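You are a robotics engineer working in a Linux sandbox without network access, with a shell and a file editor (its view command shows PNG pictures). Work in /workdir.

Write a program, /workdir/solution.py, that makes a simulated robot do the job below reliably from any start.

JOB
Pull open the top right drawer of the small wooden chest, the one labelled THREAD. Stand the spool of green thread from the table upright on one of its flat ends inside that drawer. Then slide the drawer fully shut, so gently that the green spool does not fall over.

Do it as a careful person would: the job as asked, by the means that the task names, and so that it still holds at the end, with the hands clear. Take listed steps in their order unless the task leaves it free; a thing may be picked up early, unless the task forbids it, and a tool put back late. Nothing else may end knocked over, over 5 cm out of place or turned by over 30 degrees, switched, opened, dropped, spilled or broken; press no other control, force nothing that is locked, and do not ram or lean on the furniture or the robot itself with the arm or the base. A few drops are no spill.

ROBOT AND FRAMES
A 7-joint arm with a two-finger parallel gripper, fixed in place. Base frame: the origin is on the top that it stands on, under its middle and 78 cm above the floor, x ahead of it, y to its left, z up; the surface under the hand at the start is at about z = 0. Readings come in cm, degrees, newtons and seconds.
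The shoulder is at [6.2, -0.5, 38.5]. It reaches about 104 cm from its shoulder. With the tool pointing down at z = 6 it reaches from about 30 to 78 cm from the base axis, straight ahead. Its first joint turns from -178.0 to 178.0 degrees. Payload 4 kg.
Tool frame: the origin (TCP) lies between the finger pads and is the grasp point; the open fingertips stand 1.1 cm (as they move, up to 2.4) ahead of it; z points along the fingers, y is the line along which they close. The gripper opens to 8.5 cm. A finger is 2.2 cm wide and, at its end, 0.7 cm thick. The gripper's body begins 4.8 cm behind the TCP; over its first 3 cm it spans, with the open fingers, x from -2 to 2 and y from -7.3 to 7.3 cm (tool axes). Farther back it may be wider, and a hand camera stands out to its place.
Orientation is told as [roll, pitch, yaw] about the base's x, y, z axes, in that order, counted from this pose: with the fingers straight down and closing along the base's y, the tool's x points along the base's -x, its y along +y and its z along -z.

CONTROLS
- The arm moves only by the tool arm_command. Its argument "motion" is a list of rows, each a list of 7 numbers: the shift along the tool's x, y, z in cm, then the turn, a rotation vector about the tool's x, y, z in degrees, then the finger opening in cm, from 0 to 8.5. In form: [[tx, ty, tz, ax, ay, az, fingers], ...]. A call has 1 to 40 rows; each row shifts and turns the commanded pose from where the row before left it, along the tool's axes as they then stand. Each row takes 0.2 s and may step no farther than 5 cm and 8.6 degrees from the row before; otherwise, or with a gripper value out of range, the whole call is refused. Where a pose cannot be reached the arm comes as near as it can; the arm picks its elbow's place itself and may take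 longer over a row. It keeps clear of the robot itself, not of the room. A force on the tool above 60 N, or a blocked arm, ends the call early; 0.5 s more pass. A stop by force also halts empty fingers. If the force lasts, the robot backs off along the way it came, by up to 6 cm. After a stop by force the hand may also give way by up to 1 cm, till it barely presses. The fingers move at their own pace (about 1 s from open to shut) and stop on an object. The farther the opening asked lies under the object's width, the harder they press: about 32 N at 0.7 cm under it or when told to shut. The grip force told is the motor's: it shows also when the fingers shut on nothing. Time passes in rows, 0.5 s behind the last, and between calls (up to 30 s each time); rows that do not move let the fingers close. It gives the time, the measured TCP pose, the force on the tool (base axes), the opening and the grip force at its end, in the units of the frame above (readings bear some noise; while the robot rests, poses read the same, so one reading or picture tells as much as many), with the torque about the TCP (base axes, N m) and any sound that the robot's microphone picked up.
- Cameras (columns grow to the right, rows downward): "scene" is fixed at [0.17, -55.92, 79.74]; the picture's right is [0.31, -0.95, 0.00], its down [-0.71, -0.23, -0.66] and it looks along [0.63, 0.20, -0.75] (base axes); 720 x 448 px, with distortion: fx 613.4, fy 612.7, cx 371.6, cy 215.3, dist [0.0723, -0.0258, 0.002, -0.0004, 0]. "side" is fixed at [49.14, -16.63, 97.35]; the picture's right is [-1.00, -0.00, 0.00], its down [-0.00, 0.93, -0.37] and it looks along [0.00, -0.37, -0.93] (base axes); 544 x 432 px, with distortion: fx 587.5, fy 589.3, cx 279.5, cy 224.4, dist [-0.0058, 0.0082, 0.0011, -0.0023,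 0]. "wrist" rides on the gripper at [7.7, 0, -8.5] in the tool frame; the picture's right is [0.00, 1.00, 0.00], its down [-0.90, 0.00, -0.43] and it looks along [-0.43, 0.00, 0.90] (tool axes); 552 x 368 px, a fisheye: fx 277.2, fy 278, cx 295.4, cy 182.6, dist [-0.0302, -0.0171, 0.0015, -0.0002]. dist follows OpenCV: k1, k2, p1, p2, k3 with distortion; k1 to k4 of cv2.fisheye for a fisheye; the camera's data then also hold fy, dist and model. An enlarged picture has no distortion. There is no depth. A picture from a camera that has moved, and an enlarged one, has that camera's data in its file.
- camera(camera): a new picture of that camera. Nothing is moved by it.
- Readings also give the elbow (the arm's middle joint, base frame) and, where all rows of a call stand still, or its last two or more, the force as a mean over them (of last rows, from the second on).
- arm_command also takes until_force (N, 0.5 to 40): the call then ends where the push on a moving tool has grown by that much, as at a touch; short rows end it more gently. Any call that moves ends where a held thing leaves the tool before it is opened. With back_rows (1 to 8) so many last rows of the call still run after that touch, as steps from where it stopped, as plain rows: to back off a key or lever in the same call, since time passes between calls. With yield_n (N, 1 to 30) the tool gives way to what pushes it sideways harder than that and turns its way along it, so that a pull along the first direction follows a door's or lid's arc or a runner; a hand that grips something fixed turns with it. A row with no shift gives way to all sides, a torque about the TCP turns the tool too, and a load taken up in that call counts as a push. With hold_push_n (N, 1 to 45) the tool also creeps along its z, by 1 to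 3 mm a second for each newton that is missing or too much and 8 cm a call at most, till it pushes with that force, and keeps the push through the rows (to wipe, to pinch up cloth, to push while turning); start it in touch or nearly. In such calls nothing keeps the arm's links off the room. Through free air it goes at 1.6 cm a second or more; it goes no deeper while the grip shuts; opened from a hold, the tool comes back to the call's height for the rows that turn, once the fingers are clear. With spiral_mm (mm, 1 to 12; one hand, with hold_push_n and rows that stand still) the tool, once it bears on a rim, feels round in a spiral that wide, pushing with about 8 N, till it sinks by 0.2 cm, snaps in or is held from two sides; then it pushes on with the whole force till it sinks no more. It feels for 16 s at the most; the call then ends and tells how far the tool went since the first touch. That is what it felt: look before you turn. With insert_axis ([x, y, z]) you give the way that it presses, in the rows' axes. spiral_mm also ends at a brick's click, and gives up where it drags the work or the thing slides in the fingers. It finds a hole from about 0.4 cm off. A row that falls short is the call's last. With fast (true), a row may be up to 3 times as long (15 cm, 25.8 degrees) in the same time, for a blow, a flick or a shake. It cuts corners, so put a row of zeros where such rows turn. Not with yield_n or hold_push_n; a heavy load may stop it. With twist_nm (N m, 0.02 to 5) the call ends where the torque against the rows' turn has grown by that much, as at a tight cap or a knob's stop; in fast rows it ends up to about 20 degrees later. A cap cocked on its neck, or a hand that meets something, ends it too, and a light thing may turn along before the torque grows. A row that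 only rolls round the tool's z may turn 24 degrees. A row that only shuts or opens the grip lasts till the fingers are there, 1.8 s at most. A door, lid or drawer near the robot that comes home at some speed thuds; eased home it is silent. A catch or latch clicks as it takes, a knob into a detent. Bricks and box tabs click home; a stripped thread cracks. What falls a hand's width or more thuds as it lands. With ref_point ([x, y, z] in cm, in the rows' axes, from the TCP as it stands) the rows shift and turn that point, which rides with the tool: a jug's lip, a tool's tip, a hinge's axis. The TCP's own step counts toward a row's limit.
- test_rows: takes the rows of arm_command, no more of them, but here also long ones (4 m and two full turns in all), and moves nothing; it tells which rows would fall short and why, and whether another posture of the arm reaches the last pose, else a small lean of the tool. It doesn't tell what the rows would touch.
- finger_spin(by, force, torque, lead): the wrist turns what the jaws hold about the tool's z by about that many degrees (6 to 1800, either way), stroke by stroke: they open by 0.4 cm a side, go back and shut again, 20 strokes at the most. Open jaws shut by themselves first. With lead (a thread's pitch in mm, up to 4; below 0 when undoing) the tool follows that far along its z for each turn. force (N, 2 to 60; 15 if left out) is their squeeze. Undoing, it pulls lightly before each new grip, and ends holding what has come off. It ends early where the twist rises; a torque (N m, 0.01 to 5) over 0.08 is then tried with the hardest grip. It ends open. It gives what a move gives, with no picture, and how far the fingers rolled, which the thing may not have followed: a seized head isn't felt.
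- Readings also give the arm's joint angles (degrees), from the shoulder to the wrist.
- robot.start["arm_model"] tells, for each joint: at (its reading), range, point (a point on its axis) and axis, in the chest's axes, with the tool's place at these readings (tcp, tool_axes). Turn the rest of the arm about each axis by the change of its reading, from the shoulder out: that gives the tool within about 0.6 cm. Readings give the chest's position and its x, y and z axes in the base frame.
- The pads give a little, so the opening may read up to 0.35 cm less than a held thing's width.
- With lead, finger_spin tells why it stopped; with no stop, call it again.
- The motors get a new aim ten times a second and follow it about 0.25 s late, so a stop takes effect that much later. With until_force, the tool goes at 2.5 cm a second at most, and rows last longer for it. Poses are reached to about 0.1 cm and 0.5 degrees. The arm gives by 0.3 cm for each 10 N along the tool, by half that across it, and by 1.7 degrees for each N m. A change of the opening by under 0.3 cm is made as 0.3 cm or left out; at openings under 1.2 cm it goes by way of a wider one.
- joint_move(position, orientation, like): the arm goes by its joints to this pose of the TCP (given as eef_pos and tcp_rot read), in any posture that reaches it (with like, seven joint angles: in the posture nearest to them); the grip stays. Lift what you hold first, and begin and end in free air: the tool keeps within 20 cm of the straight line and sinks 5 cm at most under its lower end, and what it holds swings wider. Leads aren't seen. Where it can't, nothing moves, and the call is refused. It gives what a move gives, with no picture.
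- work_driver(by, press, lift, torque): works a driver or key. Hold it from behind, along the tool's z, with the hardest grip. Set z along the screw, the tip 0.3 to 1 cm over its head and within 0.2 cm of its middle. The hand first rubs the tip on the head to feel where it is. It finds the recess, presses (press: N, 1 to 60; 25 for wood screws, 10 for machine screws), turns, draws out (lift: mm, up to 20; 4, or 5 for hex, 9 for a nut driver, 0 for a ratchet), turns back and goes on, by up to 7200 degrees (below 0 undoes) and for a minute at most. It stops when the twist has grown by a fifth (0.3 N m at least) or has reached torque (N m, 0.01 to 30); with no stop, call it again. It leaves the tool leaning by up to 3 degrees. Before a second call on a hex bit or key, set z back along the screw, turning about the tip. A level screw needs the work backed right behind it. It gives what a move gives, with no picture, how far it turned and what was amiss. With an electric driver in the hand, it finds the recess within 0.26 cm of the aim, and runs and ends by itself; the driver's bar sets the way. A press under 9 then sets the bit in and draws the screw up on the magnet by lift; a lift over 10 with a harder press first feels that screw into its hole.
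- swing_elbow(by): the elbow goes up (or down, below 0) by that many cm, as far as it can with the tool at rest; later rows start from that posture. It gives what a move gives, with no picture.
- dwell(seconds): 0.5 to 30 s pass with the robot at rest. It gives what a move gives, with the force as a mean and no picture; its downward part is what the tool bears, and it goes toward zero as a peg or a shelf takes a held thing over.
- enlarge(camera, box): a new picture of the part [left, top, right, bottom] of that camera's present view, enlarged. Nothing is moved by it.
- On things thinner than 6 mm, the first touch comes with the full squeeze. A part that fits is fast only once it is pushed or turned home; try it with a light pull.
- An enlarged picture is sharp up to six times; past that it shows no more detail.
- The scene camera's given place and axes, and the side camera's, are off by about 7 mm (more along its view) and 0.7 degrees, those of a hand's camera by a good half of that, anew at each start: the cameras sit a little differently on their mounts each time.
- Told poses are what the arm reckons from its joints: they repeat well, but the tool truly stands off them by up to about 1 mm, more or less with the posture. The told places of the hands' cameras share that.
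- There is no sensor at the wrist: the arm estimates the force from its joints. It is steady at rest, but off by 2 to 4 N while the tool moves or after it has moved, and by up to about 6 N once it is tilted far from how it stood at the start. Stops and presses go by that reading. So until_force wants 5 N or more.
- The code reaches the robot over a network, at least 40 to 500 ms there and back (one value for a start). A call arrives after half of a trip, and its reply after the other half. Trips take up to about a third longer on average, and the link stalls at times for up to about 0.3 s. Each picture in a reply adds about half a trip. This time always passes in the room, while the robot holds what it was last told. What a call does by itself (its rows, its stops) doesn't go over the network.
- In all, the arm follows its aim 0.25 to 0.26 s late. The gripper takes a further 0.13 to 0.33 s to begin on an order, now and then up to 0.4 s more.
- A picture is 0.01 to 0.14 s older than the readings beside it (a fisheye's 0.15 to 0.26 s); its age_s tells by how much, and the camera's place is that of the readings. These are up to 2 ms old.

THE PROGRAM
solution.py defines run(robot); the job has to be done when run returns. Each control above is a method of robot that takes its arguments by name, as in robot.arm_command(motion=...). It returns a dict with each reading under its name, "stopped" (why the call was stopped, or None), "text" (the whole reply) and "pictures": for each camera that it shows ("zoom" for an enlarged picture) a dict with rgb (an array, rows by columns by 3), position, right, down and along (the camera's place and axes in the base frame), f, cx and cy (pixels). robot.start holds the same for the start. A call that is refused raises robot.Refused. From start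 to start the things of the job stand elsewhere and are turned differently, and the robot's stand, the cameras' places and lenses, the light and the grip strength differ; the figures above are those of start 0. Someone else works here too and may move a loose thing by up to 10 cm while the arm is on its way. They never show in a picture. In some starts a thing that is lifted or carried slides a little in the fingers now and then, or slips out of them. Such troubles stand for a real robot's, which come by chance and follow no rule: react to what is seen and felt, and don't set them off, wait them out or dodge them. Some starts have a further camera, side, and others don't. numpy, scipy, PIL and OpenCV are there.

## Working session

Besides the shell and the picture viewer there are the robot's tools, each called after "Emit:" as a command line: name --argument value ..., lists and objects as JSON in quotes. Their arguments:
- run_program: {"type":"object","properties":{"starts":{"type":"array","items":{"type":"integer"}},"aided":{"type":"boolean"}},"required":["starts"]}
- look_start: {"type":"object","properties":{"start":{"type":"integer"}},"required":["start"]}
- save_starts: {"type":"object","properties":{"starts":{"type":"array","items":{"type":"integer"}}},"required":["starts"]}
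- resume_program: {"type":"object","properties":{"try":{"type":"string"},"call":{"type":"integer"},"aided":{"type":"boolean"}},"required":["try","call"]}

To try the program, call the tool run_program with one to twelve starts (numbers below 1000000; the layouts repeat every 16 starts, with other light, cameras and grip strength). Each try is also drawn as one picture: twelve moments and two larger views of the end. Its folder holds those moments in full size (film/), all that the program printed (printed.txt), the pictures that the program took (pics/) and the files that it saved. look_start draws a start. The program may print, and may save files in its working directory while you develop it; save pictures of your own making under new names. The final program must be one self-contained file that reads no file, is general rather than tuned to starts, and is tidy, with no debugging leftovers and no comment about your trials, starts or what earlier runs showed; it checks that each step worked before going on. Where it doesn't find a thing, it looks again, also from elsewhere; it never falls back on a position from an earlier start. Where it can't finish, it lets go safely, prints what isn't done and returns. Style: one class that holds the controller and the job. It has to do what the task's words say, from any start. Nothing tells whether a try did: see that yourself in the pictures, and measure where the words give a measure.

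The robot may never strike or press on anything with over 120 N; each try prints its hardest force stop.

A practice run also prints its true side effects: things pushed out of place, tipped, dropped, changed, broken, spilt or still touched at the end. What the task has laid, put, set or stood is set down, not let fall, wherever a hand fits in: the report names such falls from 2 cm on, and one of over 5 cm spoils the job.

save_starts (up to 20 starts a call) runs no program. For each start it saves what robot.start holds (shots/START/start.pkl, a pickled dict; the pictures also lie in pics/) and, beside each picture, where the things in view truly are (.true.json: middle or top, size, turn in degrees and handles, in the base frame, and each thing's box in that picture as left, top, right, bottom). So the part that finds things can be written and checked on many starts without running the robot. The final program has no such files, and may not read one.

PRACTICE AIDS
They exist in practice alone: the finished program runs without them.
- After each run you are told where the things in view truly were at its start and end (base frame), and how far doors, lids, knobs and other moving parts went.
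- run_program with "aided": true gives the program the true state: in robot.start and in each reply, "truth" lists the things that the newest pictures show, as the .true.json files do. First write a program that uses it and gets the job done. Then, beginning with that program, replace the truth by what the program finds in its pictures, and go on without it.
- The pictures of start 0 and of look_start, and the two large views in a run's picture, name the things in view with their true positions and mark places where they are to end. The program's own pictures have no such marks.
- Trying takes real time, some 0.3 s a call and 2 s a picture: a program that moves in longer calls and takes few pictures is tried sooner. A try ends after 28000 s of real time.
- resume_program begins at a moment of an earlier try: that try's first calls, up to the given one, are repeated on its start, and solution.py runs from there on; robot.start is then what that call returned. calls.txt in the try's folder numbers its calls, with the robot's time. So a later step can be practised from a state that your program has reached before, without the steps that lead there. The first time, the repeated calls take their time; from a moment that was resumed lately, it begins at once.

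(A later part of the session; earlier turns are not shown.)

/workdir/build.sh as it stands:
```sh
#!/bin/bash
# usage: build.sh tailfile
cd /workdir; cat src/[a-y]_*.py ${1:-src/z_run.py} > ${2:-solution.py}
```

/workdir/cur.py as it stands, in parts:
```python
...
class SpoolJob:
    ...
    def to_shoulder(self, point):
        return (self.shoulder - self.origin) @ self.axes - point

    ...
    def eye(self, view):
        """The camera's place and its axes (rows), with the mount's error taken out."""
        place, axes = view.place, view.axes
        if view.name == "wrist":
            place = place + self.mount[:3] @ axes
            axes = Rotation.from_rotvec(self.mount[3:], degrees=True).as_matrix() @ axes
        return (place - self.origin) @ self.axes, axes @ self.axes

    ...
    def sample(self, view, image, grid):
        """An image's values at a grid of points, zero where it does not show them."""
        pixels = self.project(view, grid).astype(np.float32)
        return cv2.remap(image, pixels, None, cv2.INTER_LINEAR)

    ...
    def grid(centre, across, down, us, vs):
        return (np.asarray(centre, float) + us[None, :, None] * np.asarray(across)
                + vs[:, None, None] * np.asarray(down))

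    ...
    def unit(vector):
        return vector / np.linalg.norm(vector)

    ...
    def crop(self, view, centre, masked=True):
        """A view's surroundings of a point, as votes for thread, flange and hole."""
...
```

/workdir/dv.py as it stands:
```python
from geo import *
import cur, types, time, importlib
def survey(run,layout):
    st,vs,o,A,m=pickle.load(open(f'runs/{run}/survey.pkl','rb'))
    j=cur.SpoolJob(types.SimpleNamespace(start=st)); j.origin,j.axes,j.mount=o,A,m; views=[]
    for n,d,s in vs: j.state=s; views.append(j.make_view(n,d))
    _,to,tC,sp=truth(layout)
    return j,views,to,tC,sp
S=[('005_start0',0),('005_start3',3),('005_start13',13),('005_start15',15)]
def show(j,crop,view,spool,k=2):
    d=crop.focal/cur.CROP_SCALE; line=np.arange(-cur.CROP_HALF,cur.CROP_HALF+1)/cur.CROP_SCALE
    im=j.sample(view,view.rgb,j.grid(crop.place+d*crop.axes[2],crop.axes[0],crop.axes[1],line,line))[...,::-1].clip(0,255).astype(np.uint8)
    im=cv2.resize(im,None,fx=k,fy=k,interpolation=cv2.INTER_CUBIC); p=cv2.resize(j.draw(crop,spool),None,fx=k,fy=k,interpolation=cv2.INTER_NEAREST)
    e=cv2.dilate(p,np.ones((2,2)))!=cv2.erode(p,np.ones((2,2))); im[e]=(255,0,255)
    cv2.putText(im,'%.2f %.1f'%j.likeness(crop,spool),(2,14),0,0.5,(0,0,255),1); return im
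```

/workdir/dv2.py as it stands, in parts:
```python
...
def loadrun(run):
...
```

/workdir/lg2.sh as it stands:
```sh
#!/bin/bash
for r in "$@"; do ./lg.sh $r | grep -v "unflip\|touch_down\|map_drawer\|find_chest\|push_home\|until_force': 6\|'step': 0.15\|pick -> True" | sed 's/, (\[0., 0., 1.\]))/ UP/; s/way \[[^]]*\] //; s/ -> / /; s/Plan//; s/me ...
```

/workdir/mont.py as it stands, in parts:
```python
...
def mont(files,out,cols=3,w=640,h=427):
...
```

```bash
cd /workdir; cat src/f_spool.py src/g_plan.py
```

```text
    # ---------------------------------------------------------- the spool

    @staticmethod
    def unit(vector):
        return vector / np.linalg.norm(vector)

    def rims(self, spool, radius, low, high):
        """Points on the two rims of a cylinder on a spool's axis."""
        x, y, z = spool.axis
        first = self.unit(np.array([-y, x, 0.0] if abs(z) < 0.8 else [0.0, -z, y]))
        second = np.array([[0, -z, y], [z, 0, -x], [-y, x, 0]]) @ first
        ring = spool.centre + radius * CIRCLE @ [first, second]
        return np.concatenate([ring + low * spool.axis, ring + high * spool.axis])

    def greenness(self, rgb):
        red, green, blue = cv2.split(np.log(rgb + 10.0))
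        warm_shade = 0.3 * np.clip(green - blue - 0.2, 0.0, 0.4)
        return self.ramp(np.minimum(green - red + warm_shade, green - blue), 0.04, 0.22)

    def crop(self, view, centre, masked=True):
        """A view's surroundings of a point, as votes for thread, flange and hole."""
        place = self.eye(view)[0]
        distance = np.linalg.norm(centre - place)
        ahead = (centre - place) / distance
        right = self.unit(np.cross(self.eye(view)[1][1], ahead))
        axes = np.array([right, np.cross(ahead, right), ahead])
        line = np.arange(-CROP_HALF, CROP_HALF + 1) / CROP_SCALE
        plane = self.grid(centre, axes[0], axes[1], line, line)
        rgb = self.sample(view, view.rgb, plane)
        shown = rgb.max(2) > 0
        if masked:
            if not hasattr(view, "open"):
                view.open = self.open_pixels(view)
            ways = (plane[::2, ::2] - place).reshape(-1, 3) / distance
            clear = self.first_hit(place, ways, self.drawer_boxes(self.slide)) > distance - 2.0
            clear = cv2.resize(np.uint8(clear).reshape(CROP_HALF + 1, -1), shown.shape)
            shown &= (self.sample(view, view.open, plane) > 0) & (clear > 0)
        logs = np.log(rgb + 10.0)
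        green = self.greenness(rgb)
        white = self.ramp(np.ptp(logs, axis=2), 0.24, 0.12) * self.ramp(rgb.mean(2), 45, 80)
        pit = cv2.morphologyEx(logs.mean(2), cv2.MORPH_BLACKHAT, np.ones((13, 13)))
        hole = self.ramp(pit, 0.1, 0.45)
        votes = np.array([0 * green, green - 0.45, 0.6 * (white - 0.5), 3.0 * (hole - 0.3)])
        return SimpleNamespace(place=place, axes=axes, focal=distance * CROP_SCALE,
                               shown=shown, green=green, hole=hole, votes=votes * shown)

    def draw(self, crop, spool):
        """A spool as a crop would show it: 1 thread, 2 flange, 3 hole."""
        facing = (crop.place - spool.centre) @ spool.axis
        if facing < 0:
            spool = Spool(spool.centre, -spool.axis)
        parts = np.zeros(crop.shown.shape, np.uint8)
        for part, radius, low, high in ((2, SPOOL_RADIUS, -SPOOL_HALF, -THREAD_HALF),
                                        (1, THREAD_RADIUS, -THREAD_HALF, THREAD_HALF),
                                        (2, SPOOL_RADIUS, THREAD_HALF, SPOOL_HALF),
                                        (3, HOLE_RADIUS, SPOOL_HALF, SPOOL_HALF)):
            if part == 3 and facing < 3 * SPOOL_HALF:
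                break
            local = (self.rims(spool, radius - 0.03, low, high) - crop.place) @ crop.axes.T
            pixels = local[:, :2] / np.maximum(local[:, 2:], 1.0) * crop.focal + CROP_HALF
            cv2.fillConvexPoly(parts, cv2.convexHull(np.int32(pixels * 16)), part, shift=4)
        return parts

    def support(self, crops, spool):
        """The sum of the votes that a spool gets, in square cm."""
        total = 0.0
        for crop in crops:
            parts = self.draw(crop, spool)
            total += sum(crop.votes[part][parts == part].sum() for part in (1, 2, 3))
        return total / CROP_SCALE ** 2

    def likeness(self, crop, spool):
        """How well a crop shows a spool (1 at best), and how much thread it shows of it.

        Green that runs on beyond the outline, and print on a flange, speak against it.
        """
        parts = self.draw(crop, spool)
        ideal = np.array([0.0, 0.55, 0.3, 1.0])[parts][crop.shown].sum()
        patches = cv2.connectedComponents(np.uint8(crop.green > 0.6))[1]
        joined = np.isin(patches, patches[parts == 1]) & (patches > 0)
        stray = (joined & (cv2.dilate(parts, np.ones((7, 7))) == 0)).sum()
        plain = cv2.erode(np.uint8((parts == 2) & crop.shown), np.ones((7, 7))) > 0
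        score = (self.support([crop], spool) * CROP_SCALE ** 2
                 - 0.6 * stray - 0.8 * crop.hole[plain].sum())
        thread = crop.green[(parts == 1) & crop.shown].sum() / CROP_SCALE ** 2
        return score / max(ideal, 1.8 * CROP_SCALE ** 2), thread

    def fit_spool(self, crops, spool, shifts, spins=(), step=0.8, finest=0.03):
        """Shift and turn a spool, in the given ways, till it fits the crops best."""
        best = self.support(crops, spool)
        while step > finest:
            trials = [Spool(spool.centre + size * shift, spool.axis)
                      for shift in shifts for size in (step, -step)]
            for spin, size in product(spins, (step, -step)):
                axis = self.unit(spool.axis + size * np.cross(spin, spool.axis) / 3.0)
                trials += [Spool(spool.centre + end * (spool.axis - axis), axis)
                           for end in (0.0, SPOOL_HALF, -SPOOL_HALF)]
            scores = [self.support(crops, trial) for trial in trials]
            if max(scores) > best + 1e-4:
                best, spool = max(scores), trials[int(np.argmax(scores))]
            else:
                step /= 2
        return best, spool

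    def in_drawer(self, point):
        return (abs(point[0]) < DRAWER_INNER and self.slide - 14 < point[1] < self.slide
                and DRAWER_FLOOR < point[2] < CHEST_HIGH[2] - 1)

    @staticmethod
    def upright(spool):
        return abs(spool.axis[2]) > np.cos(np.radians(14))

    def green_spots(self, view):
        """Places where a spool would account for a green patch of a view."""
        green = np.uint8(self.greenness(cv2.blur(view.rgb, (2, 2))) > 0.6) & self.open_pixels(view)
        _, _, stats, middles = cv2.connectedComponentsWithStats(green)
        spots = []
        for area, middle in zip(stats[1:, cv2.CC_STAT_AREA], middles[1:]):
            if area < 8:
                continue
            for floor in (0.0, DRAWER_FLOOR):
                spot = self.at_height(view, middle, floor + 1.8)[0]
                size = area * (np.linalg.norm(spot - self.eye(view)[0]) / view.data["f"]) ** 2
                near = np.linalg.norm(spot[:2] - [0.0, 15.0]) < 55
                if 0.7 < size < 18 and (self.in_drawer(spot) if floor else near):
                    spots.append((size, spot, floor))
        return sorted(spots, key=lambda spot: -spot[0])[:6]

    def first_fits(self, view):
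        """The spools, standing or lying, that one view may show."""
        for _, spot, floor in self.green_spots(view):
            crop = self.crop(view, spot)
            above = np.array([spot[0], spot[1], floor])
            lying = [Spool(above + SPOOL_RADIUS * UP, np.array([np.cos(a), np.sin(a), 0.0]))
                     for a in np.radians(range(0, 360, 30))]
            lying.sort(key=lambda spool: -self.support([crop], spool))
            fits = [self.fit_spool([crop], spool, (ALONG, OUT), (UP,), finest=0.15)
                    for spool in lying[:4]]
            standing = Spool(above + SPOOL_HALF * UP, UP)
            for _, spool in (self.fit_spool([crop], standing, (ALONG, OUT), finest=0.15),
                             max(fits, key=lambda fit: fit[0])):
                likeness = self.likeness(crop, spool)[0]
                if likeness > 0.3:
                    yield likeness, spool, crop.axes[2]

    def base(self, spool):
        """The height of a spool's lowest point."""
        return self.rims(spool, SPOOL_RADIUS, -SPOOL_HALF, SPOOL_HALF)[:, 2].min()

    def settle(self, crops, spool):
        """A fitted spool, put on its floor if it is nearly there; None if it cannot rest so."""
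        floor = DRAWER_FLOOR if self.in_drawer(spool.centre) else 0.0
        lift = self.base(spool) - floor
        if not -0.5 < lift < 2.6:
            return None
        drop = lift if lift < 0.42 else 0.0
        return self.fit_level(crops, Spool(spool.centre - drop * UP, spool.axis), 0.2)

    def fit_level(self, crops, spool, step):
        """Fit a spool at its height; it is turned end for end if its hole says so."""
        spins = () if self.upright(spool) else (UP,)
        fits = [self.fit_spool(crops, Spool(spool.centre, way * spool.axis), (ALONG, OUT), spins, step)
                for way in (1, -1)]
        return fits[int(fits[1][0] > fits[0][0] + 0.1)][1]

    def spot_spool(self, views, witnesses=2):
        """The green spool as at least so many of the views show it, or None."""
        guesses = sorted((fit for view in views for fit in self.first_fits(view)),
                         key=lambda fit: -fit[0])
        tried, found = [], []
        for _, spool, ray in guesses:
            if len(tried) == 6 or any(np.linalg.norm(spool.centre - other.centre) < 1.2
                                      and abs(spool.axis @ other.axis) > 0.85 for other in tried):
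                continue
            tried.append(spool)
            crops = [self.crop(view, spool.centre) for view in views]
            if witnesses > 1:
                spins = () if self.upright(spool) else (UP,)
                spool = self.fit_spool(crops, spool, (ALONG, OUT, ray), spins)[1]
                spool = self.settle(crops, spool)
            if spool is None:
                continue
            likeness, thread = np.array([self.likeness(crop, spool) for crop in crops]).T
            good = likeness > 0.4
            if good.sum() >= witnesses and thread[good].max() > 0.9:
                found.append((np.maximum(likeness, -0.2).sum(), spool))
        return max(found, key=lambda fit: fit[0])[1] if found else None

    def track_spool(self, spool):
        """The spool in a new picture, or None if it is no longer about where it was."""
        crop = self.crop(self.look(), spool.centre)
        if crop.shown[self.draw(crop, spool) > 0].mean() < 0.5:
            return spool
        seen = self.fit_level([crop], spool, 0.4)
        likeness, thread = self.likeness(crop, seen)
        if not self.upright(spool) and thread < 1.5:
            return spool if likeness > 0.2 else None
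        stayed = (np.linalg.norm(seen.centre - spool.centre) < 0.8
                  and abs(seen.axis @ spool.axis) > 0.96)
        return seen if stayed and likeness > 0.35 else None

    def look_into_drawer(self):
        pose = self.view_pose(np.array([0.0, self.slide / 2, DRAWER_FLOOR]), 100, 85, 22)
        if pose is None or not self.travel(*pose):
            raise Failure("the drawer cannot be looked into")
        return self.look()

    def search(self, target, views=None):
        """Look for the spool around a place, and map the things near it once it is found."""
        views = views or self.survey(target)
        extra = [self.look_into_drawer()] if self.is_open() else []
        spool = self.spot_spool(views + extra)
        hint = spool or self.spot_spool(views + extra + [self.look("scene")], witnesses=1)
        if hint and not (spool and np.linalg.norm(spool.centre - target) < 17):
            views = views + self.survey(hint.centre)
            spool = self.spot_spool(views + extra)
        if spool and not self.upright(spool):
            near_end = spool.axis * np.sign(spool.axis @ self.to_shoulder(spool.centre))
            heading = np.degrees(np.arctan2(near_end[1], near_end[0]))
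            extra += self.survey(spool.centre, [(heading, 50, 30, (0,))])
            spool = self.spot_spool(views + extra)
        if spool and len(views) > 2:
            self.map_table(views, spool)
        if spool and self.is_open():
            self.map_drawer(extra[0], spool)
        return spool

    def find_spool(self, views=None):
        """Find the spool; if need be, shut the drawer that may hide it and look all round."""
        spool = self.search(SEARCH_SPOTS[0], views)
        if spool is None and self.is_open():
            self.slide_drawer(0.0)
        for target in SEARCH_SPOTS:
            spool = spool or self.search(target)
        if spool is None:
            raise Failure("the green spool was not found")
        return spool

    # -------------------------------------------------------- the planner

    def scene(self, slide, inside=False):
        """What the hand must not touch: boxes, and points on their edges and on loose things."""
        boxes = self.drawer_boxes(slide)
        if inside:
            boxes = np.delete(boxes, 2, axis=0)
        points = [np.linspace(a, b, int(2 * np.abs(a - b).sum()) + 2)
                  for box in self.corners(boxes) for a, b in combinations(box, 2)
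                  if (a != b).sum() == 1]
        points += [self.contents + slide * OUT - depth * UP for depth in range(4)]
        points += [self.clutter[self.clutter[:, 2] > depth] - depth * UP for depth in range(12)]
        return np.array([*boxes, BEHIND_CHEST]), np.concatenate(points)

    def lowest(self, axes, opening):
        """The height of the hand's lowest corner over the TCP."""
        return (self.corners(self.hand_boxes(opening)) @ axes[2]).min()

    @staticmethod
    def route(place, way):
        """Waypoints from a working place, first along a way and then up to the free air."""
        near = place + 6.0 * way
        return np.array([place, near, [near[0], near[1], max(near[2], TRAVEL_HEIGHT)]])

    def room(self, route, axes, opening, scene, needed):
        """The least gap between hand, held spool and scene on a route; stops under needed."""
        boxes, points = scene
        points = points[np.linalg.norm(points - route[0] + 6 * axes[:, 2], axis=1) < 22]
        hand = self.hand_boxes(opening)
        corners = self.corners(hand).reshape(-1, 3) @ axes.T
        least = np.inf
        for place in np.concatenate([np.linspace(*route[:2], 5), np.linspace(*route[1:], 6)[1:]]):
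            gaps = [self.gaps(place + corners, boxes), self.gaps((points - place) @ axes, hand)]
            if self.held:
                centre = place + axes @ self.held.centre
                gaps += [np.linalg.norm(points - centre, axis=1) - 1.9,
                         self.gaps(centre[None], boxes) - 1.9]
            least = min(least, np.concatenate(gaps).min())
            if least < needed:
                break
        return least

    def choose(self, options, scene, least=SNUG):
        """The plan whose room outweighs its cost most, or None if none has the least room."""
        best, top = None, -np.inf
        for cost, place, axes, opening in sorted(options, key=lambda option: option.cost):
            if top + cost > AMPLE:
                break
            cost += sum(np.linalg.norm(plan.route[0] - place) < 3 and np.trace(plan.axes.T @ axes) > 2.85
                        for plan in self.missed)
            for way in (UP, -axes[:, 2]):
                route = self.route(place, way)
                total = cost + 0.6 * max(self.strain(point, axes) for point in route)
                needed = max(least, top + total + 0.02) if total < np.inf else np.inf
                if needed < AMPLE:
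                    room = min(self.room(route, axes, opening, scene, needed), AMPLE)
                    if room >= needed:
                        best, top = Plan(route, axes, opening, room), room - total
        return best

    def standing_grasps(self, spool, leans):
        """Ways to take a standing spool near its top, best with the wrist leaning a little."""
        pad = spool.centre + 1.75 * UP
        for turn, lean, opening in product(range(-120, 121, 15), leans, (5.0, 4.3)):
            axes = self.attitude(self.bearing(pad) + turn, lean)
            cost = abs(lean - 20) / 50 + abs(turn + 15) / 400 + (5.0 - opening) / 5
            yield Option(cost, pad - 0.55 * axes[:, 2], axes, opening)

    def rim_grasps(self, spool):
        """Ways to take a hemmed-in standing spool by its upper flange, with the very fingertips."""
        pad = spool.centre + 2.0 * UP
        for turn, lean in product(range(-144, 145, 8), range(-32, 73, 8)):
            axes = self.attitude(self.bearing(pad) + turn, lean)
            yield Option(0.6 + abs(lean - 20) / 200, pad - 1.6 * axes[:, 2], axes, 3.9)

    def lying_grasps(self, spool):
        """Ways to take a lying spool, best leaning so far that a quarter turn stands it hole up."""
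        along = np.degrees(np.arctan2(spool.axis[1], spool.axis[0]))
        across = [(0.0, 0, 55), (0.1, 180, -35), (0.2, 0, 48)]
        across += [(0.9 + abs(lean - 10) / 150, turn, lean)
                   for turn, lean in product((0, 180), (0, 20, -15, 35, 55, -35))]
        ways = [(*way, opening) for way, opening in product(across, (5.0, 4.0))]
        ways += product([1.2], (90, -90), (0, 20, -15, 35), (6.3, 5.4))
        for cost, turn, lean, opening in ways:
            axes = self.attitude(along + turn, lean)
            place = spool.centre - 1.5 * axes[:, 2]
            place[2] = max(place[2], self.base(spool) + 0.3 - self.lowest(axes, 2.6))
            yield Option(cost - opening / 10, place, axes, opening)

    def plan_grasp(self, spool, slide):
        """How to take the spool while the drawer stands so far open, or None."""
        options = ([*self.standing_grasps(spool, ALL_LEANS), *self.rim_grasps(spool)]
                   if self.upright(spool) else self.lying_grasps(spool))
        return self.choose(options, self.scene(slide, self.in_drawer(spool.centre)))

    def settings(self, spots, standing):
        """Ways to set the held spool on (cost, spot) pairs: standing, or lying hole to the robot."""
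        hand = self.pose()[1]
        axis = hand @ self.held.axis
        width = self.state["gripper_width"]
        ends = (UP,) if self.hole_up and abs(axis[2]) < 0.7 else (UP, -UP)
        for goal in ends if standing else (self.unit(axis * [1, 1, 0]),):
            normal = np.cross(axis, goal) + 1e-9
            tilt = self.unit(normal) * np.arccos(np.clip(axis @ goal, -1, 1))
            level = Rotation.from_rotvec(tilt).as_matrix() @ hand
            height = -self.base(Spool(level @ self.held.centre, goal))
            if level[2, 2] > -0.4 or height + self.lowest(level, width) < 0.05:
                continue
            for (cost, spot), turn in product(spots, range(-120, 121, 15)):
                spin = self.bearing(spot) + turn - self.heading(level)
                axes = Rotation.from_euler("z", spin, degrees=True).as_matrix() @ level
                place = spot - (axes @ self.held.centre) * [1, 1, 0] + height * UP
                aim = self.unit(self.to_shoulder(spot) * [1, 1, 0]) @ axes @ self.held.axis
                awkward = abs(turn + 15) / 400 + (0.0 if standing else 3 * (1 - aim))
                yield Option(cost + awkward, place, axes, width + 1.4)

    def plan_in_drawer(self):
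        """How to stand the held spool in the open drawer, or None."""
        spots = [(0.06 * np.hypot(x, y - 4.8), np.array([x, self.slide - y, DRAWER_FLOOR]))
                 for x, y in product((0.0, -1.2, 1.2, -2.4, 2.4), (3.2, 4.0, 4.8, 5.6, 6.8))]
        return self.choose(self.settings(spots, True), self.scene(self.slide, True), 0.5)

    def plan_on_table(self):
        """How to set the held spool on bare table, clear of the open drawer, or None."""
        scene = self.scene(DRAWER_OPEN)
        spots = [(0.3 * max(7.0 - np.linalg.norm((scene[1] - spot)[:, :2], axis=1).min(), 0.0)
                  + np.linalg.norm(spot - SEARCH_SPOTS[0]) / 12, spot) for spot in self.bare
                 if self.gaps(spot[None] + 8 * UP, scene[0])[0] > 3]
        spots = sorted(spots, key=lambda spot: spot[0])[:16]
        plan = self.choose(self.settings(spots, True), scene)
        if plan is None and abs(self.pose()[1][2] @ self.held.axis) < 0.7:
            plan = self.choose(self.settings(spots, False), scene)
        return plan
```

```bash
cd /workdir; cat src/h_steps.py src/z_run.py; cat dev4.py dev2.py; ./lg2.sh 012_start33 | head -150
```

```text
    # --------------------------------------------------------- the drawer

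    def is_open(self):
        return self.slide > DRAWER_OPEN - 1.0

    def knob_plan(self):
        """How to take the knob, from above its front and clear of loose things."""
        options = []
        for lean in (45, 35, 55, 25):
            axes = self.attitude(90, lean)
            place = KNOB + self.slide * OUT - 1.85 * axes[:, 2]
            route = self.route(place, -axes[:, 2])
            if all(self.reachable(place + (end - self.slide) * OUT, axes) for end in (0, DRAWER_OPEN)):
                hand = self.hand_boxes(4.5)
                pulled = place + (DRAWER_OPEN - self.slide) * OUT
                room = self.gaps((self.clutter - pulled) @ axes, hand).min(initial=FAIR)
                options.append(Plan(route, axes, 4.5, room))
        if not options:
            raise Failure("the drawer's knob is out of reach")
        return max(options, key=lambda plan: plan.room)

    def push_home(self, shut):
        """Ease the gripped knob in, slowly at the end, till the drawer meets its stop."""
        if self.pose()[0][1] > shut[1] + 1.0:
            self.move(shut + 0.8 * OUT, step=0.4, yield_n=8, until_force=35)
        for force in (10, 20, 35):
            here = self.pose()[0]
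            self.move([here[0], shut[1] - 0.7, here[2]], step=0.15, until_force=force)
            if self.pose()[0][1] < shut[1] + 0.3:
                break

    def slide_drawer(self, goal):
        """Take the knob, slide the drawer open or shut, let go and check by the label."""
        for _ in range(4):
            plan = self.knob_plan()
            self.grip(plan.opening)
            expected = self.slide
            if (self.travel(plan.route[2], plan.axes) and self.move(plan.route[1], plan.axes, 1.5)
                    and self.move(plan.route[0], plan.axes, 0.7, until_force=15)
                    and abs(self.grip(0.0, yield_n=5) - KNOB_WIDTH) < 0.4):
                start = self.pose()[0]
                if goal > self.slide:
                    self.move(start + (goal - self.slide) * OUT, step=0.6, yield_n=8)
                else:
                    self.push_home(start - self.slide * OUT)
                expected = float(np.clip(self.slide + self.pose()[0][1] - start[1], 0, DRAWER_OPEN))
            self.grip(plan.opening)
            self.move(self.pose()[0] - 6.0 * plan.axes[:, 2], plan.axes, 1.0)
            seen = self.measure_slide(self.look(), expected)
            if not seen and self.travel(self.pose()[0] + [0.0, 8.0, 5.0], plan.axes):
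                seen = self.measure_slide(self.look(), expected)
            if seen and (self.is_open() if goal else self.slide < 0.25):
                return
        raise Failure("the drawer does not " + ("open" if goal else "shut"))

    # ------------------------------------------------- handling the spool

    def rise(self, plan):
        """Leave a working place along a plan's route."""
        for point in plan.route[1:]:
            for _ in range(2):
                if self.pose()[0][2] < point[2] - 0.6:
                    self.move(point, plan.axes, 1.2)

    def still_held(self):
        """Whether the spool is in the hand; a picture tells where it has slid to."""
        if not 2.2 < self.grip(0.0) < 5.0:
            self.held = None
            return False
        place, axes = self.pose()
        spool = Spool(place + axes @ self.held.centre, axes @ self.held.axis)
        crop = self.crop(self.look(), spool.centre, masked=False)
        shifts = (spool.axis, *crop.axes[:2])
        plain, moved = self.fit_spool([crop], spool, shifts, step=0.4)
        better, turned = self.fit_spool([crop], moved, shifts, (axes[:, 1],), step=0.4)
        tilted = better > plain + 0.35 and turned.axis @ spool.axis < np.cos(np.radians(7))
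        seen = turned if tilted else moved
        if self.likeness(crop, seen)[0] > 0.35:
            self.held = Spool((seen.centre - place) @ axes * [1, 0, 1], seen.axis @ axes)
        return True

    def pick(self, spool, plan):
        """Take the spool and lift it, looking on the way whether it is still there."""
        self.grip(plan.opening)
        seen = spool if self.travel(plan.route[2], plan.axes) else None
        for point, step in ((plan.route[1], 1.5), (plan.route[0], 0.6), (None, 0.0)):
            seen = seen and self.track_spool(seen)
            if seen and step and not self.move(point + seen.centre - spool.centre, plan.axes,
                                               step, until_force=12):
                seen = None
        if seen:
            place, axes = self.pose()
            axis = seen.axis @ axes
            width, kept = (SPOOL_HALF, [0, 1, 0]) if abs(axis[1]) > 0.7 else (SPOOL_RADIUS, [1, 0, 1])
            if abs(self.grip(0.0) - 2 * width) < 0.5:
                self.held = Spool((seen.centre - place) @ axes * [1, 0, 1], self.unit(axis * kept))
                self.taken = plan._replace(route=plan.route + place - plan.route[0])
            else:
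                self.grip(plan.opening)
        self.rise(plan)
        if self.held and self.still_held():
            return True
        self.missed.append(plan)
        return False

    def touch_down(self, plan):
        """Lower the held spool till it bears on what is under it."""
        place = plan.route[0]
        way = self.unit(plan.route[1] - place)
        if self.move(plan.route[1], plan.axes, 1.0, until_force=10):
            self.move(place + 1.8 * way, plan.axes, 0.5, until_force=10)
        for _ in range(4):
            height = self.pose()[0][2]
            if self.state["gripper_width"] < 2.2:
                break
            self.move(place - 0.9 * UP, plan.axes, 0.15, until_force=6)
            if self.pose()[0][2] < place[2] + 0.3 or height - self.pose()[0][2] < 0.3:
                break

    def put_down(self, planner):
        """Carry the spool to a planned place and set it down; returns where, if it got there."""
        plan = planner()
        for _ in range(3):
            if plan is None:
                return None
            before = self.held
            arrived = self.travel(plan.route[2], plan.axes)
            if not self.still_held():
                return None
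            if (arrived and np.linalg.norm(self.held.centre - before.centre) < 0.5
                    and self.held.axis @ before.axis > 0.99):
                return self.release(plan)
            if not arrived:
                self.missed.append(plan)
            plan = planner()
        return None

    def release(self, plan):
        """Set the spool down from over a plan's place and let go; returns where it is."""
        self.touch_down(plan)
        place, axes = self.pose()
        centre = place + axes @ self.held.centre if self.grip(0.0) > 2.2 else None
        self.held = None
        if centre is not None:
            self.grip(plan.opening)
        self.rise(plan)
        return centre

    def put_back(self):
        """Set the spool down, if it is still held, where it was taken from."""
        if self.held:
            self.travel(self.taken.route[2], self.taken.axes)
            self.release(self.taken)

    # ------------------------------------------------------------ the job

    def store_spool(self, views):
        """Open the drawer and stand the spool in it.

        A spool that lies, or that the open drawer would hem in, is first stood on
        bare table. Each round begins with a new look at where the spool is.
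        """
        stored = None
        for attempt in range(14):
            self.hole_up = attempt < 8
            spool = self.find_spool(views)
            views = None
            if (stored is not None and self.is_open() and self.upright(spool)
                    and np.linalg.norm(spool.centre - stored) < 1.5):
                return
            plan = self.plan_grasp(spool, self.slide)
            if self.slide > 1.0 and not self.in_drawer(spool.centre):
                shut = self.plan_grasp(spool, 0.0)
                if not plan or (shut and plan.room < min(0.8, shut.room - 0.1)):
                    self.slide_drawer(0.0)
                    continue
            if plan and self.upright(spool) and not self.is_open():
                opened = self.choose(self.standing_grasps(spool, DRAWER_LEANS), self.scene(DRAWER_OPEN))
                if opened and opened.room > min(FAIR, plan.room - 0.1):
                    self.slide_drawer(DRAWER_OPEN)
                    self.map_drawer(self.look_into_drawer(), None)
                    plan = opened
            stored = None
            if plan and self.pick(spool, plan):
                if self.is_open():
                    stored = self.put_down(self.plan_in_drawer)
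                if self.held:
                    self.put_down(self.plan_on_table)
                self.put_back()
        raise Failure("the green spool could not be stood in the drawer")

    def clear_away(self):
        """Let go of whatever is held and leave the hand in the free air."""
        self.put_back()
        if self.opening == 0.0:
            self.grip(min(self.state["gripper_width"] + 2.0, 8.5))
        place = self.pose()[0]
        self.move([place[0], place[1], max(place[2], TRAVEL_HEIGHT + 3)], step=1.5)

    def run(self):
        undone = "opening the drawer, standing the green spool in it and shutting it"
        try:
            views = self.find_chest()
            self.measure_slide(views[0], 0.0)
            self.store_spool(views)
            undone = "shutting the drawer"
            self.slide_drawer(0.0)
            print("The green spool stands in the THREAD drawer, and the drawer is shut.")
        except (Failure, self.robot.Refused) as error:
            print(f"Not done: {undone} ({error}).")
        self.clear_away()


def run(robot):
    SpoolJob(robot).run()

def run(robot):
    import pickle, time, functools
    np.set_printoptions(precision=2,suppress=True,linewidth=200)
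    j=SpoolJob(robot); log=[]; t0=time.time()
    def fmt(r):
        if isinstance(r,Plan): return 'Plan(%s head %.0f lean %.0f way %s op %.1f room %.2f)'%(r.route[0],j.heading(r.axes),np.degrees(np.arcsin(r.axes[2,0])),(r.route[1]-r.route[0])/6,r.opening,r.room)
        if isinstance(r,(list,)): return 'list%d'%len(r)
        if isinstance(r,np.ndarray) and r.size>6: return 'arr%s'%(r.shape,)
        if isinstance(r,tuple) and not isinstance(r,Spool): return str([fmt(a) for a in r])
        return str(r).replace('array','')
    def wrap(name,extra=lambda:''):
        f=getattr(j,name)
        @functools.wraps(f)
        def g(*a,**k):
            t=time.process_time(); r=f(*a,**k)
            line='%.0fs %s -> %s %s cpu%.1f'%(j.state['time'],name,fmt(r),extra(),time.process_time()-t)
            log.append(line); open('log.txt','w').write('\n'.join(log)+'\n')
            return r
        setattr(j,name,g)
    for n in ('spot_spool','track_spool','plan_grasp','plan_in_drawer','plan_on_table','knob_plan','pick','release'): wrap(n)
    wrap('map_table',lambda:'%d %d'%(len(j.clutter),len(j.bare))); wrap('map_drawer',lambda:'%d %s %s'%(len(j.contents),j.contents.min(0,initial=99),j.contents.max(0,initial=-99)))
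    wrap('find_chest',lambda:'%s %.1f %s'%(j.origin,np.degrees(np.arctan2(j.axes[1,0],j.axes[0,0])),j.mount))
    wrap('measure_slide',lambda:'%.2f'%j.slide); wrap('still_held',lambda:fmt(j.held)); wrap('touch_down',lambda:str(j.pose()[0])); wrap('push_home',lambda:str(j.pose()[0]))
    wrap('unflip',lambda:str(np.array(j.state['joint angles']).round()))
    mv=j.move
    def move(place,*a,**k):
        r=mv(place,*a,**k)
        if not r or j.state.get('sound'): log.append('   move %s at %s %s %s F%s w%.2f %s %s'%(np.array(place),j.pose()[0],k,str(j.state['stopped'])[:70],np.array(j.state['force']),j.state['gripper_width'],j.state.get('sound',''),'' if j.state['stopped'] else np.array(j.state['joint angles']).round()))
        return r
    j.move=move
    views=[]; lk=j.look
    def look(*a):
        v=lk(*a); views.append((v.name,v.data,{k:x for k,x in v.state.items() if k not in('pictures','arm_model')},j.slide,j.held and tuple(j.held))); log.append('   pic %d'%(len(views)-1)); return v
    j.look=look
    LAY={1:(-10.1,15.4),10:(-6.9,9.6),11:(-9.1,11.8),13:(4.3,12.5),6:(-5.4,8.9),3:(-4.7,7.9),8:(-8.8,10.3),14:(-3,11.4),7:(-7.7,8.3),4:(4.6,10.5)}
    SC={1:('table',35,4),10:('pick',0,0),11:('drawer',0,0),13:('rim',0,0),6:('pick2',0,0),3:('drawer',25,5),8:('table',40,9),14:('drawer',-20,4),7:('pick2',30,0),4:('pick',30,0)}
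    st=SimpleNamespace(sc=None,done=False,last=None)
    ss=j.spot_spool
    def spot(*a,**k):
        r=ss(*a,**k)
        if r and st.sc is None:
            st.sc=SC[min(LAY,key=lambda l:np.linalg.norm(r.centre[:2]-LAY[l]))]; log.append('SCENARIO %s'%(st.sc,))
        return r
    j.spot_spool=spot
    sg=j.standing_grasps
    j.standing_grasps=lambda s,l: [] if st.sc[0]=='rim' and not st.done else sg(s,l)
    sh=j.still_held
    def held():
        p,ax=j.pose(); kind,tilt,down=st.sc
        over=abs(p[0])<3 and p[1]<9 and j.is_open()
        if not st.done and (kind in('pick','rim','table') or kind=='pick2' and j.is_open() or kind=='drawer' and over):
            st.done=True
            if kind!='rim':
                a2=ax@Rotation.from_euler('y',tilt,degrees=True).as_matrix()
                if tilt: mv(p,a2)
                if down: mv(p-(down if over else p[2]-4.4-down)*UP,a2,1.0)
                j.grip(4.5); log.append('DROP at %s %s'%(j.pose()[0],j.state.get('sound'))); mv(p,a2,1.5); mv(p,ax)
        return sh()
    j.still_held=held
    try: j.run()
    finally:
        open('log.txt','w').write('\n'.join(log).replace('\n   pic',' #')+'\n')
        pickle.dump((robot.start,views,j.origin,j.axes,j.mount,j.clutter,j.bare,j.contents),open('views.pkl','wb'))

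def run(robot):
    import pickle, time, functools
    np.set_printoptions(precision=2,suppress=True,linewidth=200)
    j=SpoolJob(robot); log=[]; t0=time.time()
    def fmt(r):
        if isinstance(r,Plan): return 'Plan(%s head %.0f lean %.0f way %s op %.1f room %.2f)'%(r.route[0],j.heading(r.axes),np.degrees(np.arcsin(r.axes[2,0])),(r.route[1]-r.route[0])/6,r.opening,r.room)
        if isinstance(r,(list,)): return 'list%d'%len(r)
        if isinstance(r,np.ndarray) and r.size>6: return 'arr%s'%(r.shape,)
        if isinstance(r,tuple) and not isinstance(r,Spool): return str([fmt(a) for a in r])
        return str(r).replace('array','')
    def wrap(name,extra=lambda:''):
        f=getattr(j,name)
        @functools.wraps(f)
        def g(*a,**k):
            t=time.process_time(); r=f(*a,**k)
            line='%.0fs %s -> %s %s cpu%.1f'%(j.state['time'],name,fmt(r),extra(),time.process_time()-t)
            log.append(line); open('log.txt','w').write('\n'.join(log)+'\n')
            return r
        setattr(j,name,g)
    for n in ('spot_spool','track_spool','plan_grasp','plan_in_drawer','plan_on_table','knob_plan','pick','release'): wrap(n)
    wrap('map_table',lambda:'%d %d'%(len(j.clutter),len(j.bare))); wrap('map_drawer',lambda:'%d %s %s'%(len(j.contents),j.contents.min(0,initial=99),j.contents.max(0,initial=-99)))
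    wrap('find_chest',lambda:'%s %.1f %s'%(j.origin,np.degrees(np.arctan2(j.axes[1,0],j.axes[0,0])),j.mount))
    wrap('measure_slide',lambda:'%.2f'%j.slide); wrap('still_held',lambda:fmt(j.held)); wrap('touch_down',lambda:str(j.pose()[0])); wrap('push_home',lambda:str(j.pose()[0]))
    wrap('unflip',lambda:str(np.array(j.state['joint angles']).round()))
    mv=j.move
    def move(place,*a,**k):
        r=mv(place,*a,**k)
        if not r or j.state.get('sound'): log.append('   move %s at %s %s %s F%s w%.2f %s %s'%(np.array(place),j.pose()[0],k,str(j.state['stopped'])[:70],np.array(j.state['force']),j.state['gripper_width'],j.state.get('sound',''),'' if j.state['stopped'] else np.array(j.state['joint angles']).round()))
        return r
    j.move=move
    views=[]; lk=j.look
    def look(*a):
        v=lk(*a); views.append((v.name,v.data,{k:x for k,x in v.state.items() if k not in('pictures','arm_model')},j.slide,j.held and tuple(j.held))); log.append('   pic %d'%(len(views)-1)); return v
    j.look=look
    try: j.run()
    finally:
        open('log.txt','w').write('\n'.join(log).replace('\n   pic',' #')+'\n')
        pickle.dump((robot.start,views,j.origin,j.axes,j.mount,j.clutter,j.bare,j.contents),open('views.pkl','wb'))
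== 012_start33
19s slide True 0.00
19s spot_spool ([-10.17, 15.37, 2.15]) UP 
SCENARIO ('table', 35, 4)
19s plan_grasp ([-10.16 15.56 4.42] head 86 lean 20 op 5.0 room 2.00) 
44s slide True 9.84 # 7
58s track_spool None 
60s pick False #..15
78s spot_spool ([-7.19, 6.2 , 2.15]) UP 
78s plan_grasp ([-8.37 6.13 5.22] head -177 lean 48 op 3.9 room 2.00) 
78s plan_grasp ([-7.36 6.27 4.42] head 157 lean 20 op 5.0 room 2.00) # 16
DROP at [-12.84 5.89 8.33] None
121s still_held False None
121s pick False #..24
142s spot_spool ([-1.03, 5.41, 1.4 ]), ([ 1. , -0.04, 0. ])) # 25
150s spot_spool ([-1.04, 5.46, 1.4 ]), ([ 0.99, -0.15, 0. ])) 
150s plan_grasp None 
150s plan_grasp ([-0.91 6.31 2.93] head 81 lean 35 op 6.3 room 1.04) 
183s slide True 0.00 #..31
199s spot_spool ([-1.1 , 5.47, 1.4 ]), ([ 1. , -0.02, 0. ])) # 32
208s spot_spool ([-1.04, 5.46, 1.4 ]), ([ 1. , -0.02, 0. ])) 
208s plan_grasp ([-1.02 6.32 2.93] head 89 lean 35 op 6.3 room 1.00) # 33
239s still_held True ([-0.36, -0. , 1.69]), ([ 0., -1., 0.]))
239s plan_on_table ([-9.18 16.97 2.99] head -167 lean 35 op 5.7 room 2.00) # 37
247s still_held True ([-0.28, -0. , 1.76]), ([-0., -1., -0.]))
267s release [-8.47 17.09 1.35] #..42
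284s spot_spool ([-8.41, 17. , 1.4 ]), ([ 0.21, -0.98, 0. ])) # 43
289s spot_spool ([-8.43, 17. , 1.4 ]), ([ 0.21, -0.98, 0. ])) 
289s plan_grasp ([-8.43 17. 2.9 ] head 12 lean 0 op 6.3 room 2.00) # 44
319s still_held True ([-0.04, -0. , 1.52]), ([ 0., -1., -0.]))
319s plan_on_table ([-4.17 18.1 2.92] head -178 lean -0 op 5.7 room 0.66) # 48
327s still_held True ([-0.04, -0. , 1.52]), ([ 0., -1., -0.]))
347s release [-4.18 18.08 1.36] #..53
364s spot_spool ([-4.21, 18.09, 1.4 ]), ([ 0.03, -1. , 0. ])) # 54
368s spot_spool ([-4.21, 18.09, 1.4 ]), ([ 0.03, -1. , 0. ])) 
368s plan_grasp ([-5.07 18.06 2.93] head -178 lean 35 op 6.3 room 0.77) # 55
398s still_held True ([-0.06, -0. , 1.86]), ([ 0., 1., -0.]))
398s plan_on_table ([18.83 32.46 2.96] head 83 lean 35 op 5.7 room 2.00) # 59
406s still_held True ([-0.18, -0. , 1.77]), ([ 0., 1., -0.]))
426s release [18.76 31.6 1.52] #..64
439s spot_spool ([18.96, 31.48, 1.4 ]), ([ 1. , -0.08, 0. ])) #..69
463s spot_spool ([18.83, 31.39, 1.4 ]), ([ 1. , -0.1, 0. ])) # 70
471s spot_spool ([18.84, 31.38, 1.4 ]), ([ 1. , -0.1, 0. ])) 
471s plan_grasp None 
500s spot_spool ([18.92, 31.48, 1.4 ]), ([ 1. , -0.08, 0. ])) #..80
524s spot_spool ([18.82, 31.38, 1.4 ]), ([ 1. , -0.1, 0. ])) # 81
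532s spot_spool ([18.83, 31.42, 1.4 ]), ([ 1. , -0.08, 0. ])) 
532s plan_grasp None 
559s spot_spool ([18.99, 31.48, 1.4 ]), ([ 1. , -0.1, 0. ])) #..91
583s spot_spool ([18.83, 31.44, 1.4 ]), ([ 0.99, -0.12, 0. ])) # 92
591s spot_spool ([18.88, 31.44, 1.4 ]), ([ 1. , -0.08, 0. ])) 
591s plan_grasp None 
620s spot_spool ([18.91, 31.46, 1.4 ]), ([ 1. , -0.07, 0. ])) #..102
644s spot_spool ([18.86, 31.4 , 1.4 ]), ([ 0.99, -0.12, 0. ])) # 103
653s spot_spool ([18.86, 31.4 , 1.4 ]), ([ 1. , -0.08, 0. ])) 
653s plan_grasp None 
683s spot_spool ([18.91, 31.47, 1.4 ]), ([ 1. , -0.08, 0. ])) #..113
706s spot_spool ([18.81, 31.38, 1.4 ]), ([ 1. , -0.1, 0. ])) # 114
715s spot_spool ([18.82, 31.41, 1.4 ]), ([ 1. , -0.08, 0. ])) 
715s plan_grasp None 
745s spot_spool ([18.99, 31.51, 1.4 ]), ([ 1. , -0.1, 0. ])) #..124
769s spot_spool ([18.87, 31.4 , 1.4 ]), ([ 0.99, -0.12, 0. ])) # 125
778s spot_spool ([18.87, 31.4 , 1.4 ]), ([ 0.99, -0.12, 0. ])) 
778s plan_grasp None 
808s spot_spool ([19. , 31.49, 1.4 ]), ([ 1. , -0.1, 0. ])) #..135
832s spot_spool ([18.82, 31.42, 1.4 ]), ([ 1. , -0.1, 0. ])) # 136
840s spot_spool ([18.87, 31.4 , 1.4 ]), ([ 0.99, -0.12, 0. ])) 
840s plan_grasp None 
870s spot_spool ([19.01, 31.45, 1.4 ]), ([ 1. , -0.1, 0. ])) #..146
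894s spot_spool ([18.81, 31.37, 1.4 ]), ([ 0.99, -0.13, 0. ])) # 147
902s spot_spool ([18.82, 31.41, 1.4 ]), ([ 0.99, -0.12, 0. ])) 
902s plan_grasp None 
```

```bash
cd /workdir; cat dv2.py; cat mont.py; ls runs | tail -8; ls runs/012_start33 | head; cat t_feas2.py | head -60
```

```text
from geo import *
import cur, types, time
from mont import mont
from dv import show
from t_map import topview
def loadrun(run):
    st,vs,o,A,m,cl,bare,cont=pickle.load(open(f'runs/{run}/views.pkl','rb'))
    j=cur.SpoolJob(types.SimpleNamespace(start=st)); j.origin,j.axes,j.mount=o,A,m; views=[]
    for n,d,s,sl,h in vs:
        j.state=s
        if j.cast is None and len(j.find_labels(j.make_view(n,d),1.0))>4: j.balance_on_labels(j.make_view(n,d))
        v=j.make_view(n,d); v.slide=sl; v.held=h; views.append(v)
    j.clutter,j.bare,j.contents=cl,bare,cont
    return j,views
def fmt(j,r): return r and 'Plan(%s head %.0f lean %.0f way %s op %.1f room %.2f)'%(r.route[0],j.heading(r.axes),np.degrees(np.arcsin(r.axes[2,0])),(r.route[1]-r.route[0])/6,r.opening,r.room)
import cv2, numpy as np, sys, os
def mont(files,out,cols=3,w=640,h=427):
    ims=[]
    for f in files:
        im=cv2.imread(f) if isinstance(f,str) else f
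        k=min(w/im.shape[1],h/im.shape[0]); im=cv2.resize(im,None,fx=k,fy=k,interpolation=cv2.INTER_AREA if k<1 else cv2.INTER_CUBIC)
        c=np.zeros((h,w,3),np.uint8); c[:im.shape[0],:im.shape[1]]=im[:h,:w]
        if isinstance(f,str): cv2.putText(c,os.path.basename(f)[:-4],(3,16),0,0.55,(0,255,255),1)
        ims.append(c)
    while len(ims)%cols: ims.append(ims[0]*0)
    cv2.imwrite(out,np.vstack([np.hstack(ims[i:i+cols]) for i in range(0,len(ims),cols)]),[1,92])
if __name__=='__main__':
    mont(sys.argv[3:],sys.argv[1],int(sys.argv[2]))
010_start28
011_start33
011_start42
011_start43
011_start45
012_start33
012_start35
012_start38
calls.txt
film
film.png
log.txt
pics
printed.txt
solution.py
views.pkl
from t_feas import *
def prep(run):
    j,v=loadrun(run); v=[x for x in v[:6] if x.name=='wrist']; s=j.spot_spool(v); j.map_table(v,s); return j,s
def two(a):
    x,y=a; s=cur.Spool(np.array([x,y,2.15]),cur.UP)
    gap=min(np.hypot(*(CL[:,:2]-[x,y]).T).min()+.2,j.gaps(np.array([[x,y,3.]]),j.drawer_boxes(0))[0])-1.4
    if gap<1.3 or np.hypot(x-s0.centre[0],y-s0.centre[1])>10.2: return '    '
    j.clutter=C0[np.hypot(*(C0[:,:2]-[x,y]).T)>2.2]
    p=j.plan_grasp(s,0)
    if p is None: return '   X'
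    j.clutter=CL; t=j.room(p.route,p.axes,p.opening,j.scene(0),-1)
    return '   .' if p.room>1.15 and t>0.8 else '%s%.1f'%('!' if t<0.1 else '*' if p.opening<4 else ' ',p.room)
for run in sys.argv[1:]:
    j,s0=prep(run); C0=j.clutter
    xs=np.arange(round(s0.centre[0])+9.5,max(s0.centre[0]-10.5,-11.6),-1.5); ys=np.arange(round(s0.centre[1])-9.5,s0.centre[1]+10,1.5)
    with mp.Pool() as P: r=P.map(two,[(x,y) for y in ys for x in xs],4)
    print(run,s0.centre,sum(a=='   X' for a in r),'of',sum(a!='    ' for a in r)); print('    ',''.join('%4d'%round(x+.01*np.sign(x)) for x in xs))
    for y,row in zip(ys,np.array(r).reshape(len(ys),-1)): 
        if ''.join(row).strip(' .'): print('%4.1f'%y,''.join(row))
```

```bash
cd /workdir; ./build.sh empty.py cur.py; cat > t8.py <<'E'
from dv2 import *
j,v=loadrun('012_start33')
ims=[]
for i,c in ((25,(-1.04,5.46,1.4)),(32,(-1.04,5.46,1.4)),(43,(-8.43,17,1.4)),(54,(-4.2,18.09,1.4)),(70,(18.84,31.38,1.4)),(38,(-8.43,17,1.4))):
    c=np.array(c); view=v[i]
    place=j.eye(view)[0]; d=np.linalg.norm(c-place); a=(c-place)/d; r=j.unit(np.cross(j.eye(view)[1][1],a))
    line=np.arange(-56,57)/12
    rgb=j.sample(view,view.rgb,j.grid(c,r,np.cross(a,r),line,line))
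    cr=j.crop(view,c)
    print(i,place.round(1),view.name)
    ims.append(np.hstack([np.clip(rgb,0,255).astype(np.uint8)[...,::-1],np.dstack([cr.hole*255]*3).astype(np.uint8)]))
mont(ims,'view/a.png',2,600,300)
print(j.to_shoulder(np.zeros(3)))
E
python3 t8.py
```

```text
25 [-24.2   6.5  29.1] wrist
32 [-24.3   5.8  29.1] wrist
43 [-10.6  27.2  29.7] wrist
54 [-4.8 36.1 32.7] wrist
70 [ 0.8 33.3 32.7] wrist
38 [-0.8 32.4 32.3] wrist
[-46.98  58.3   38.47]
```

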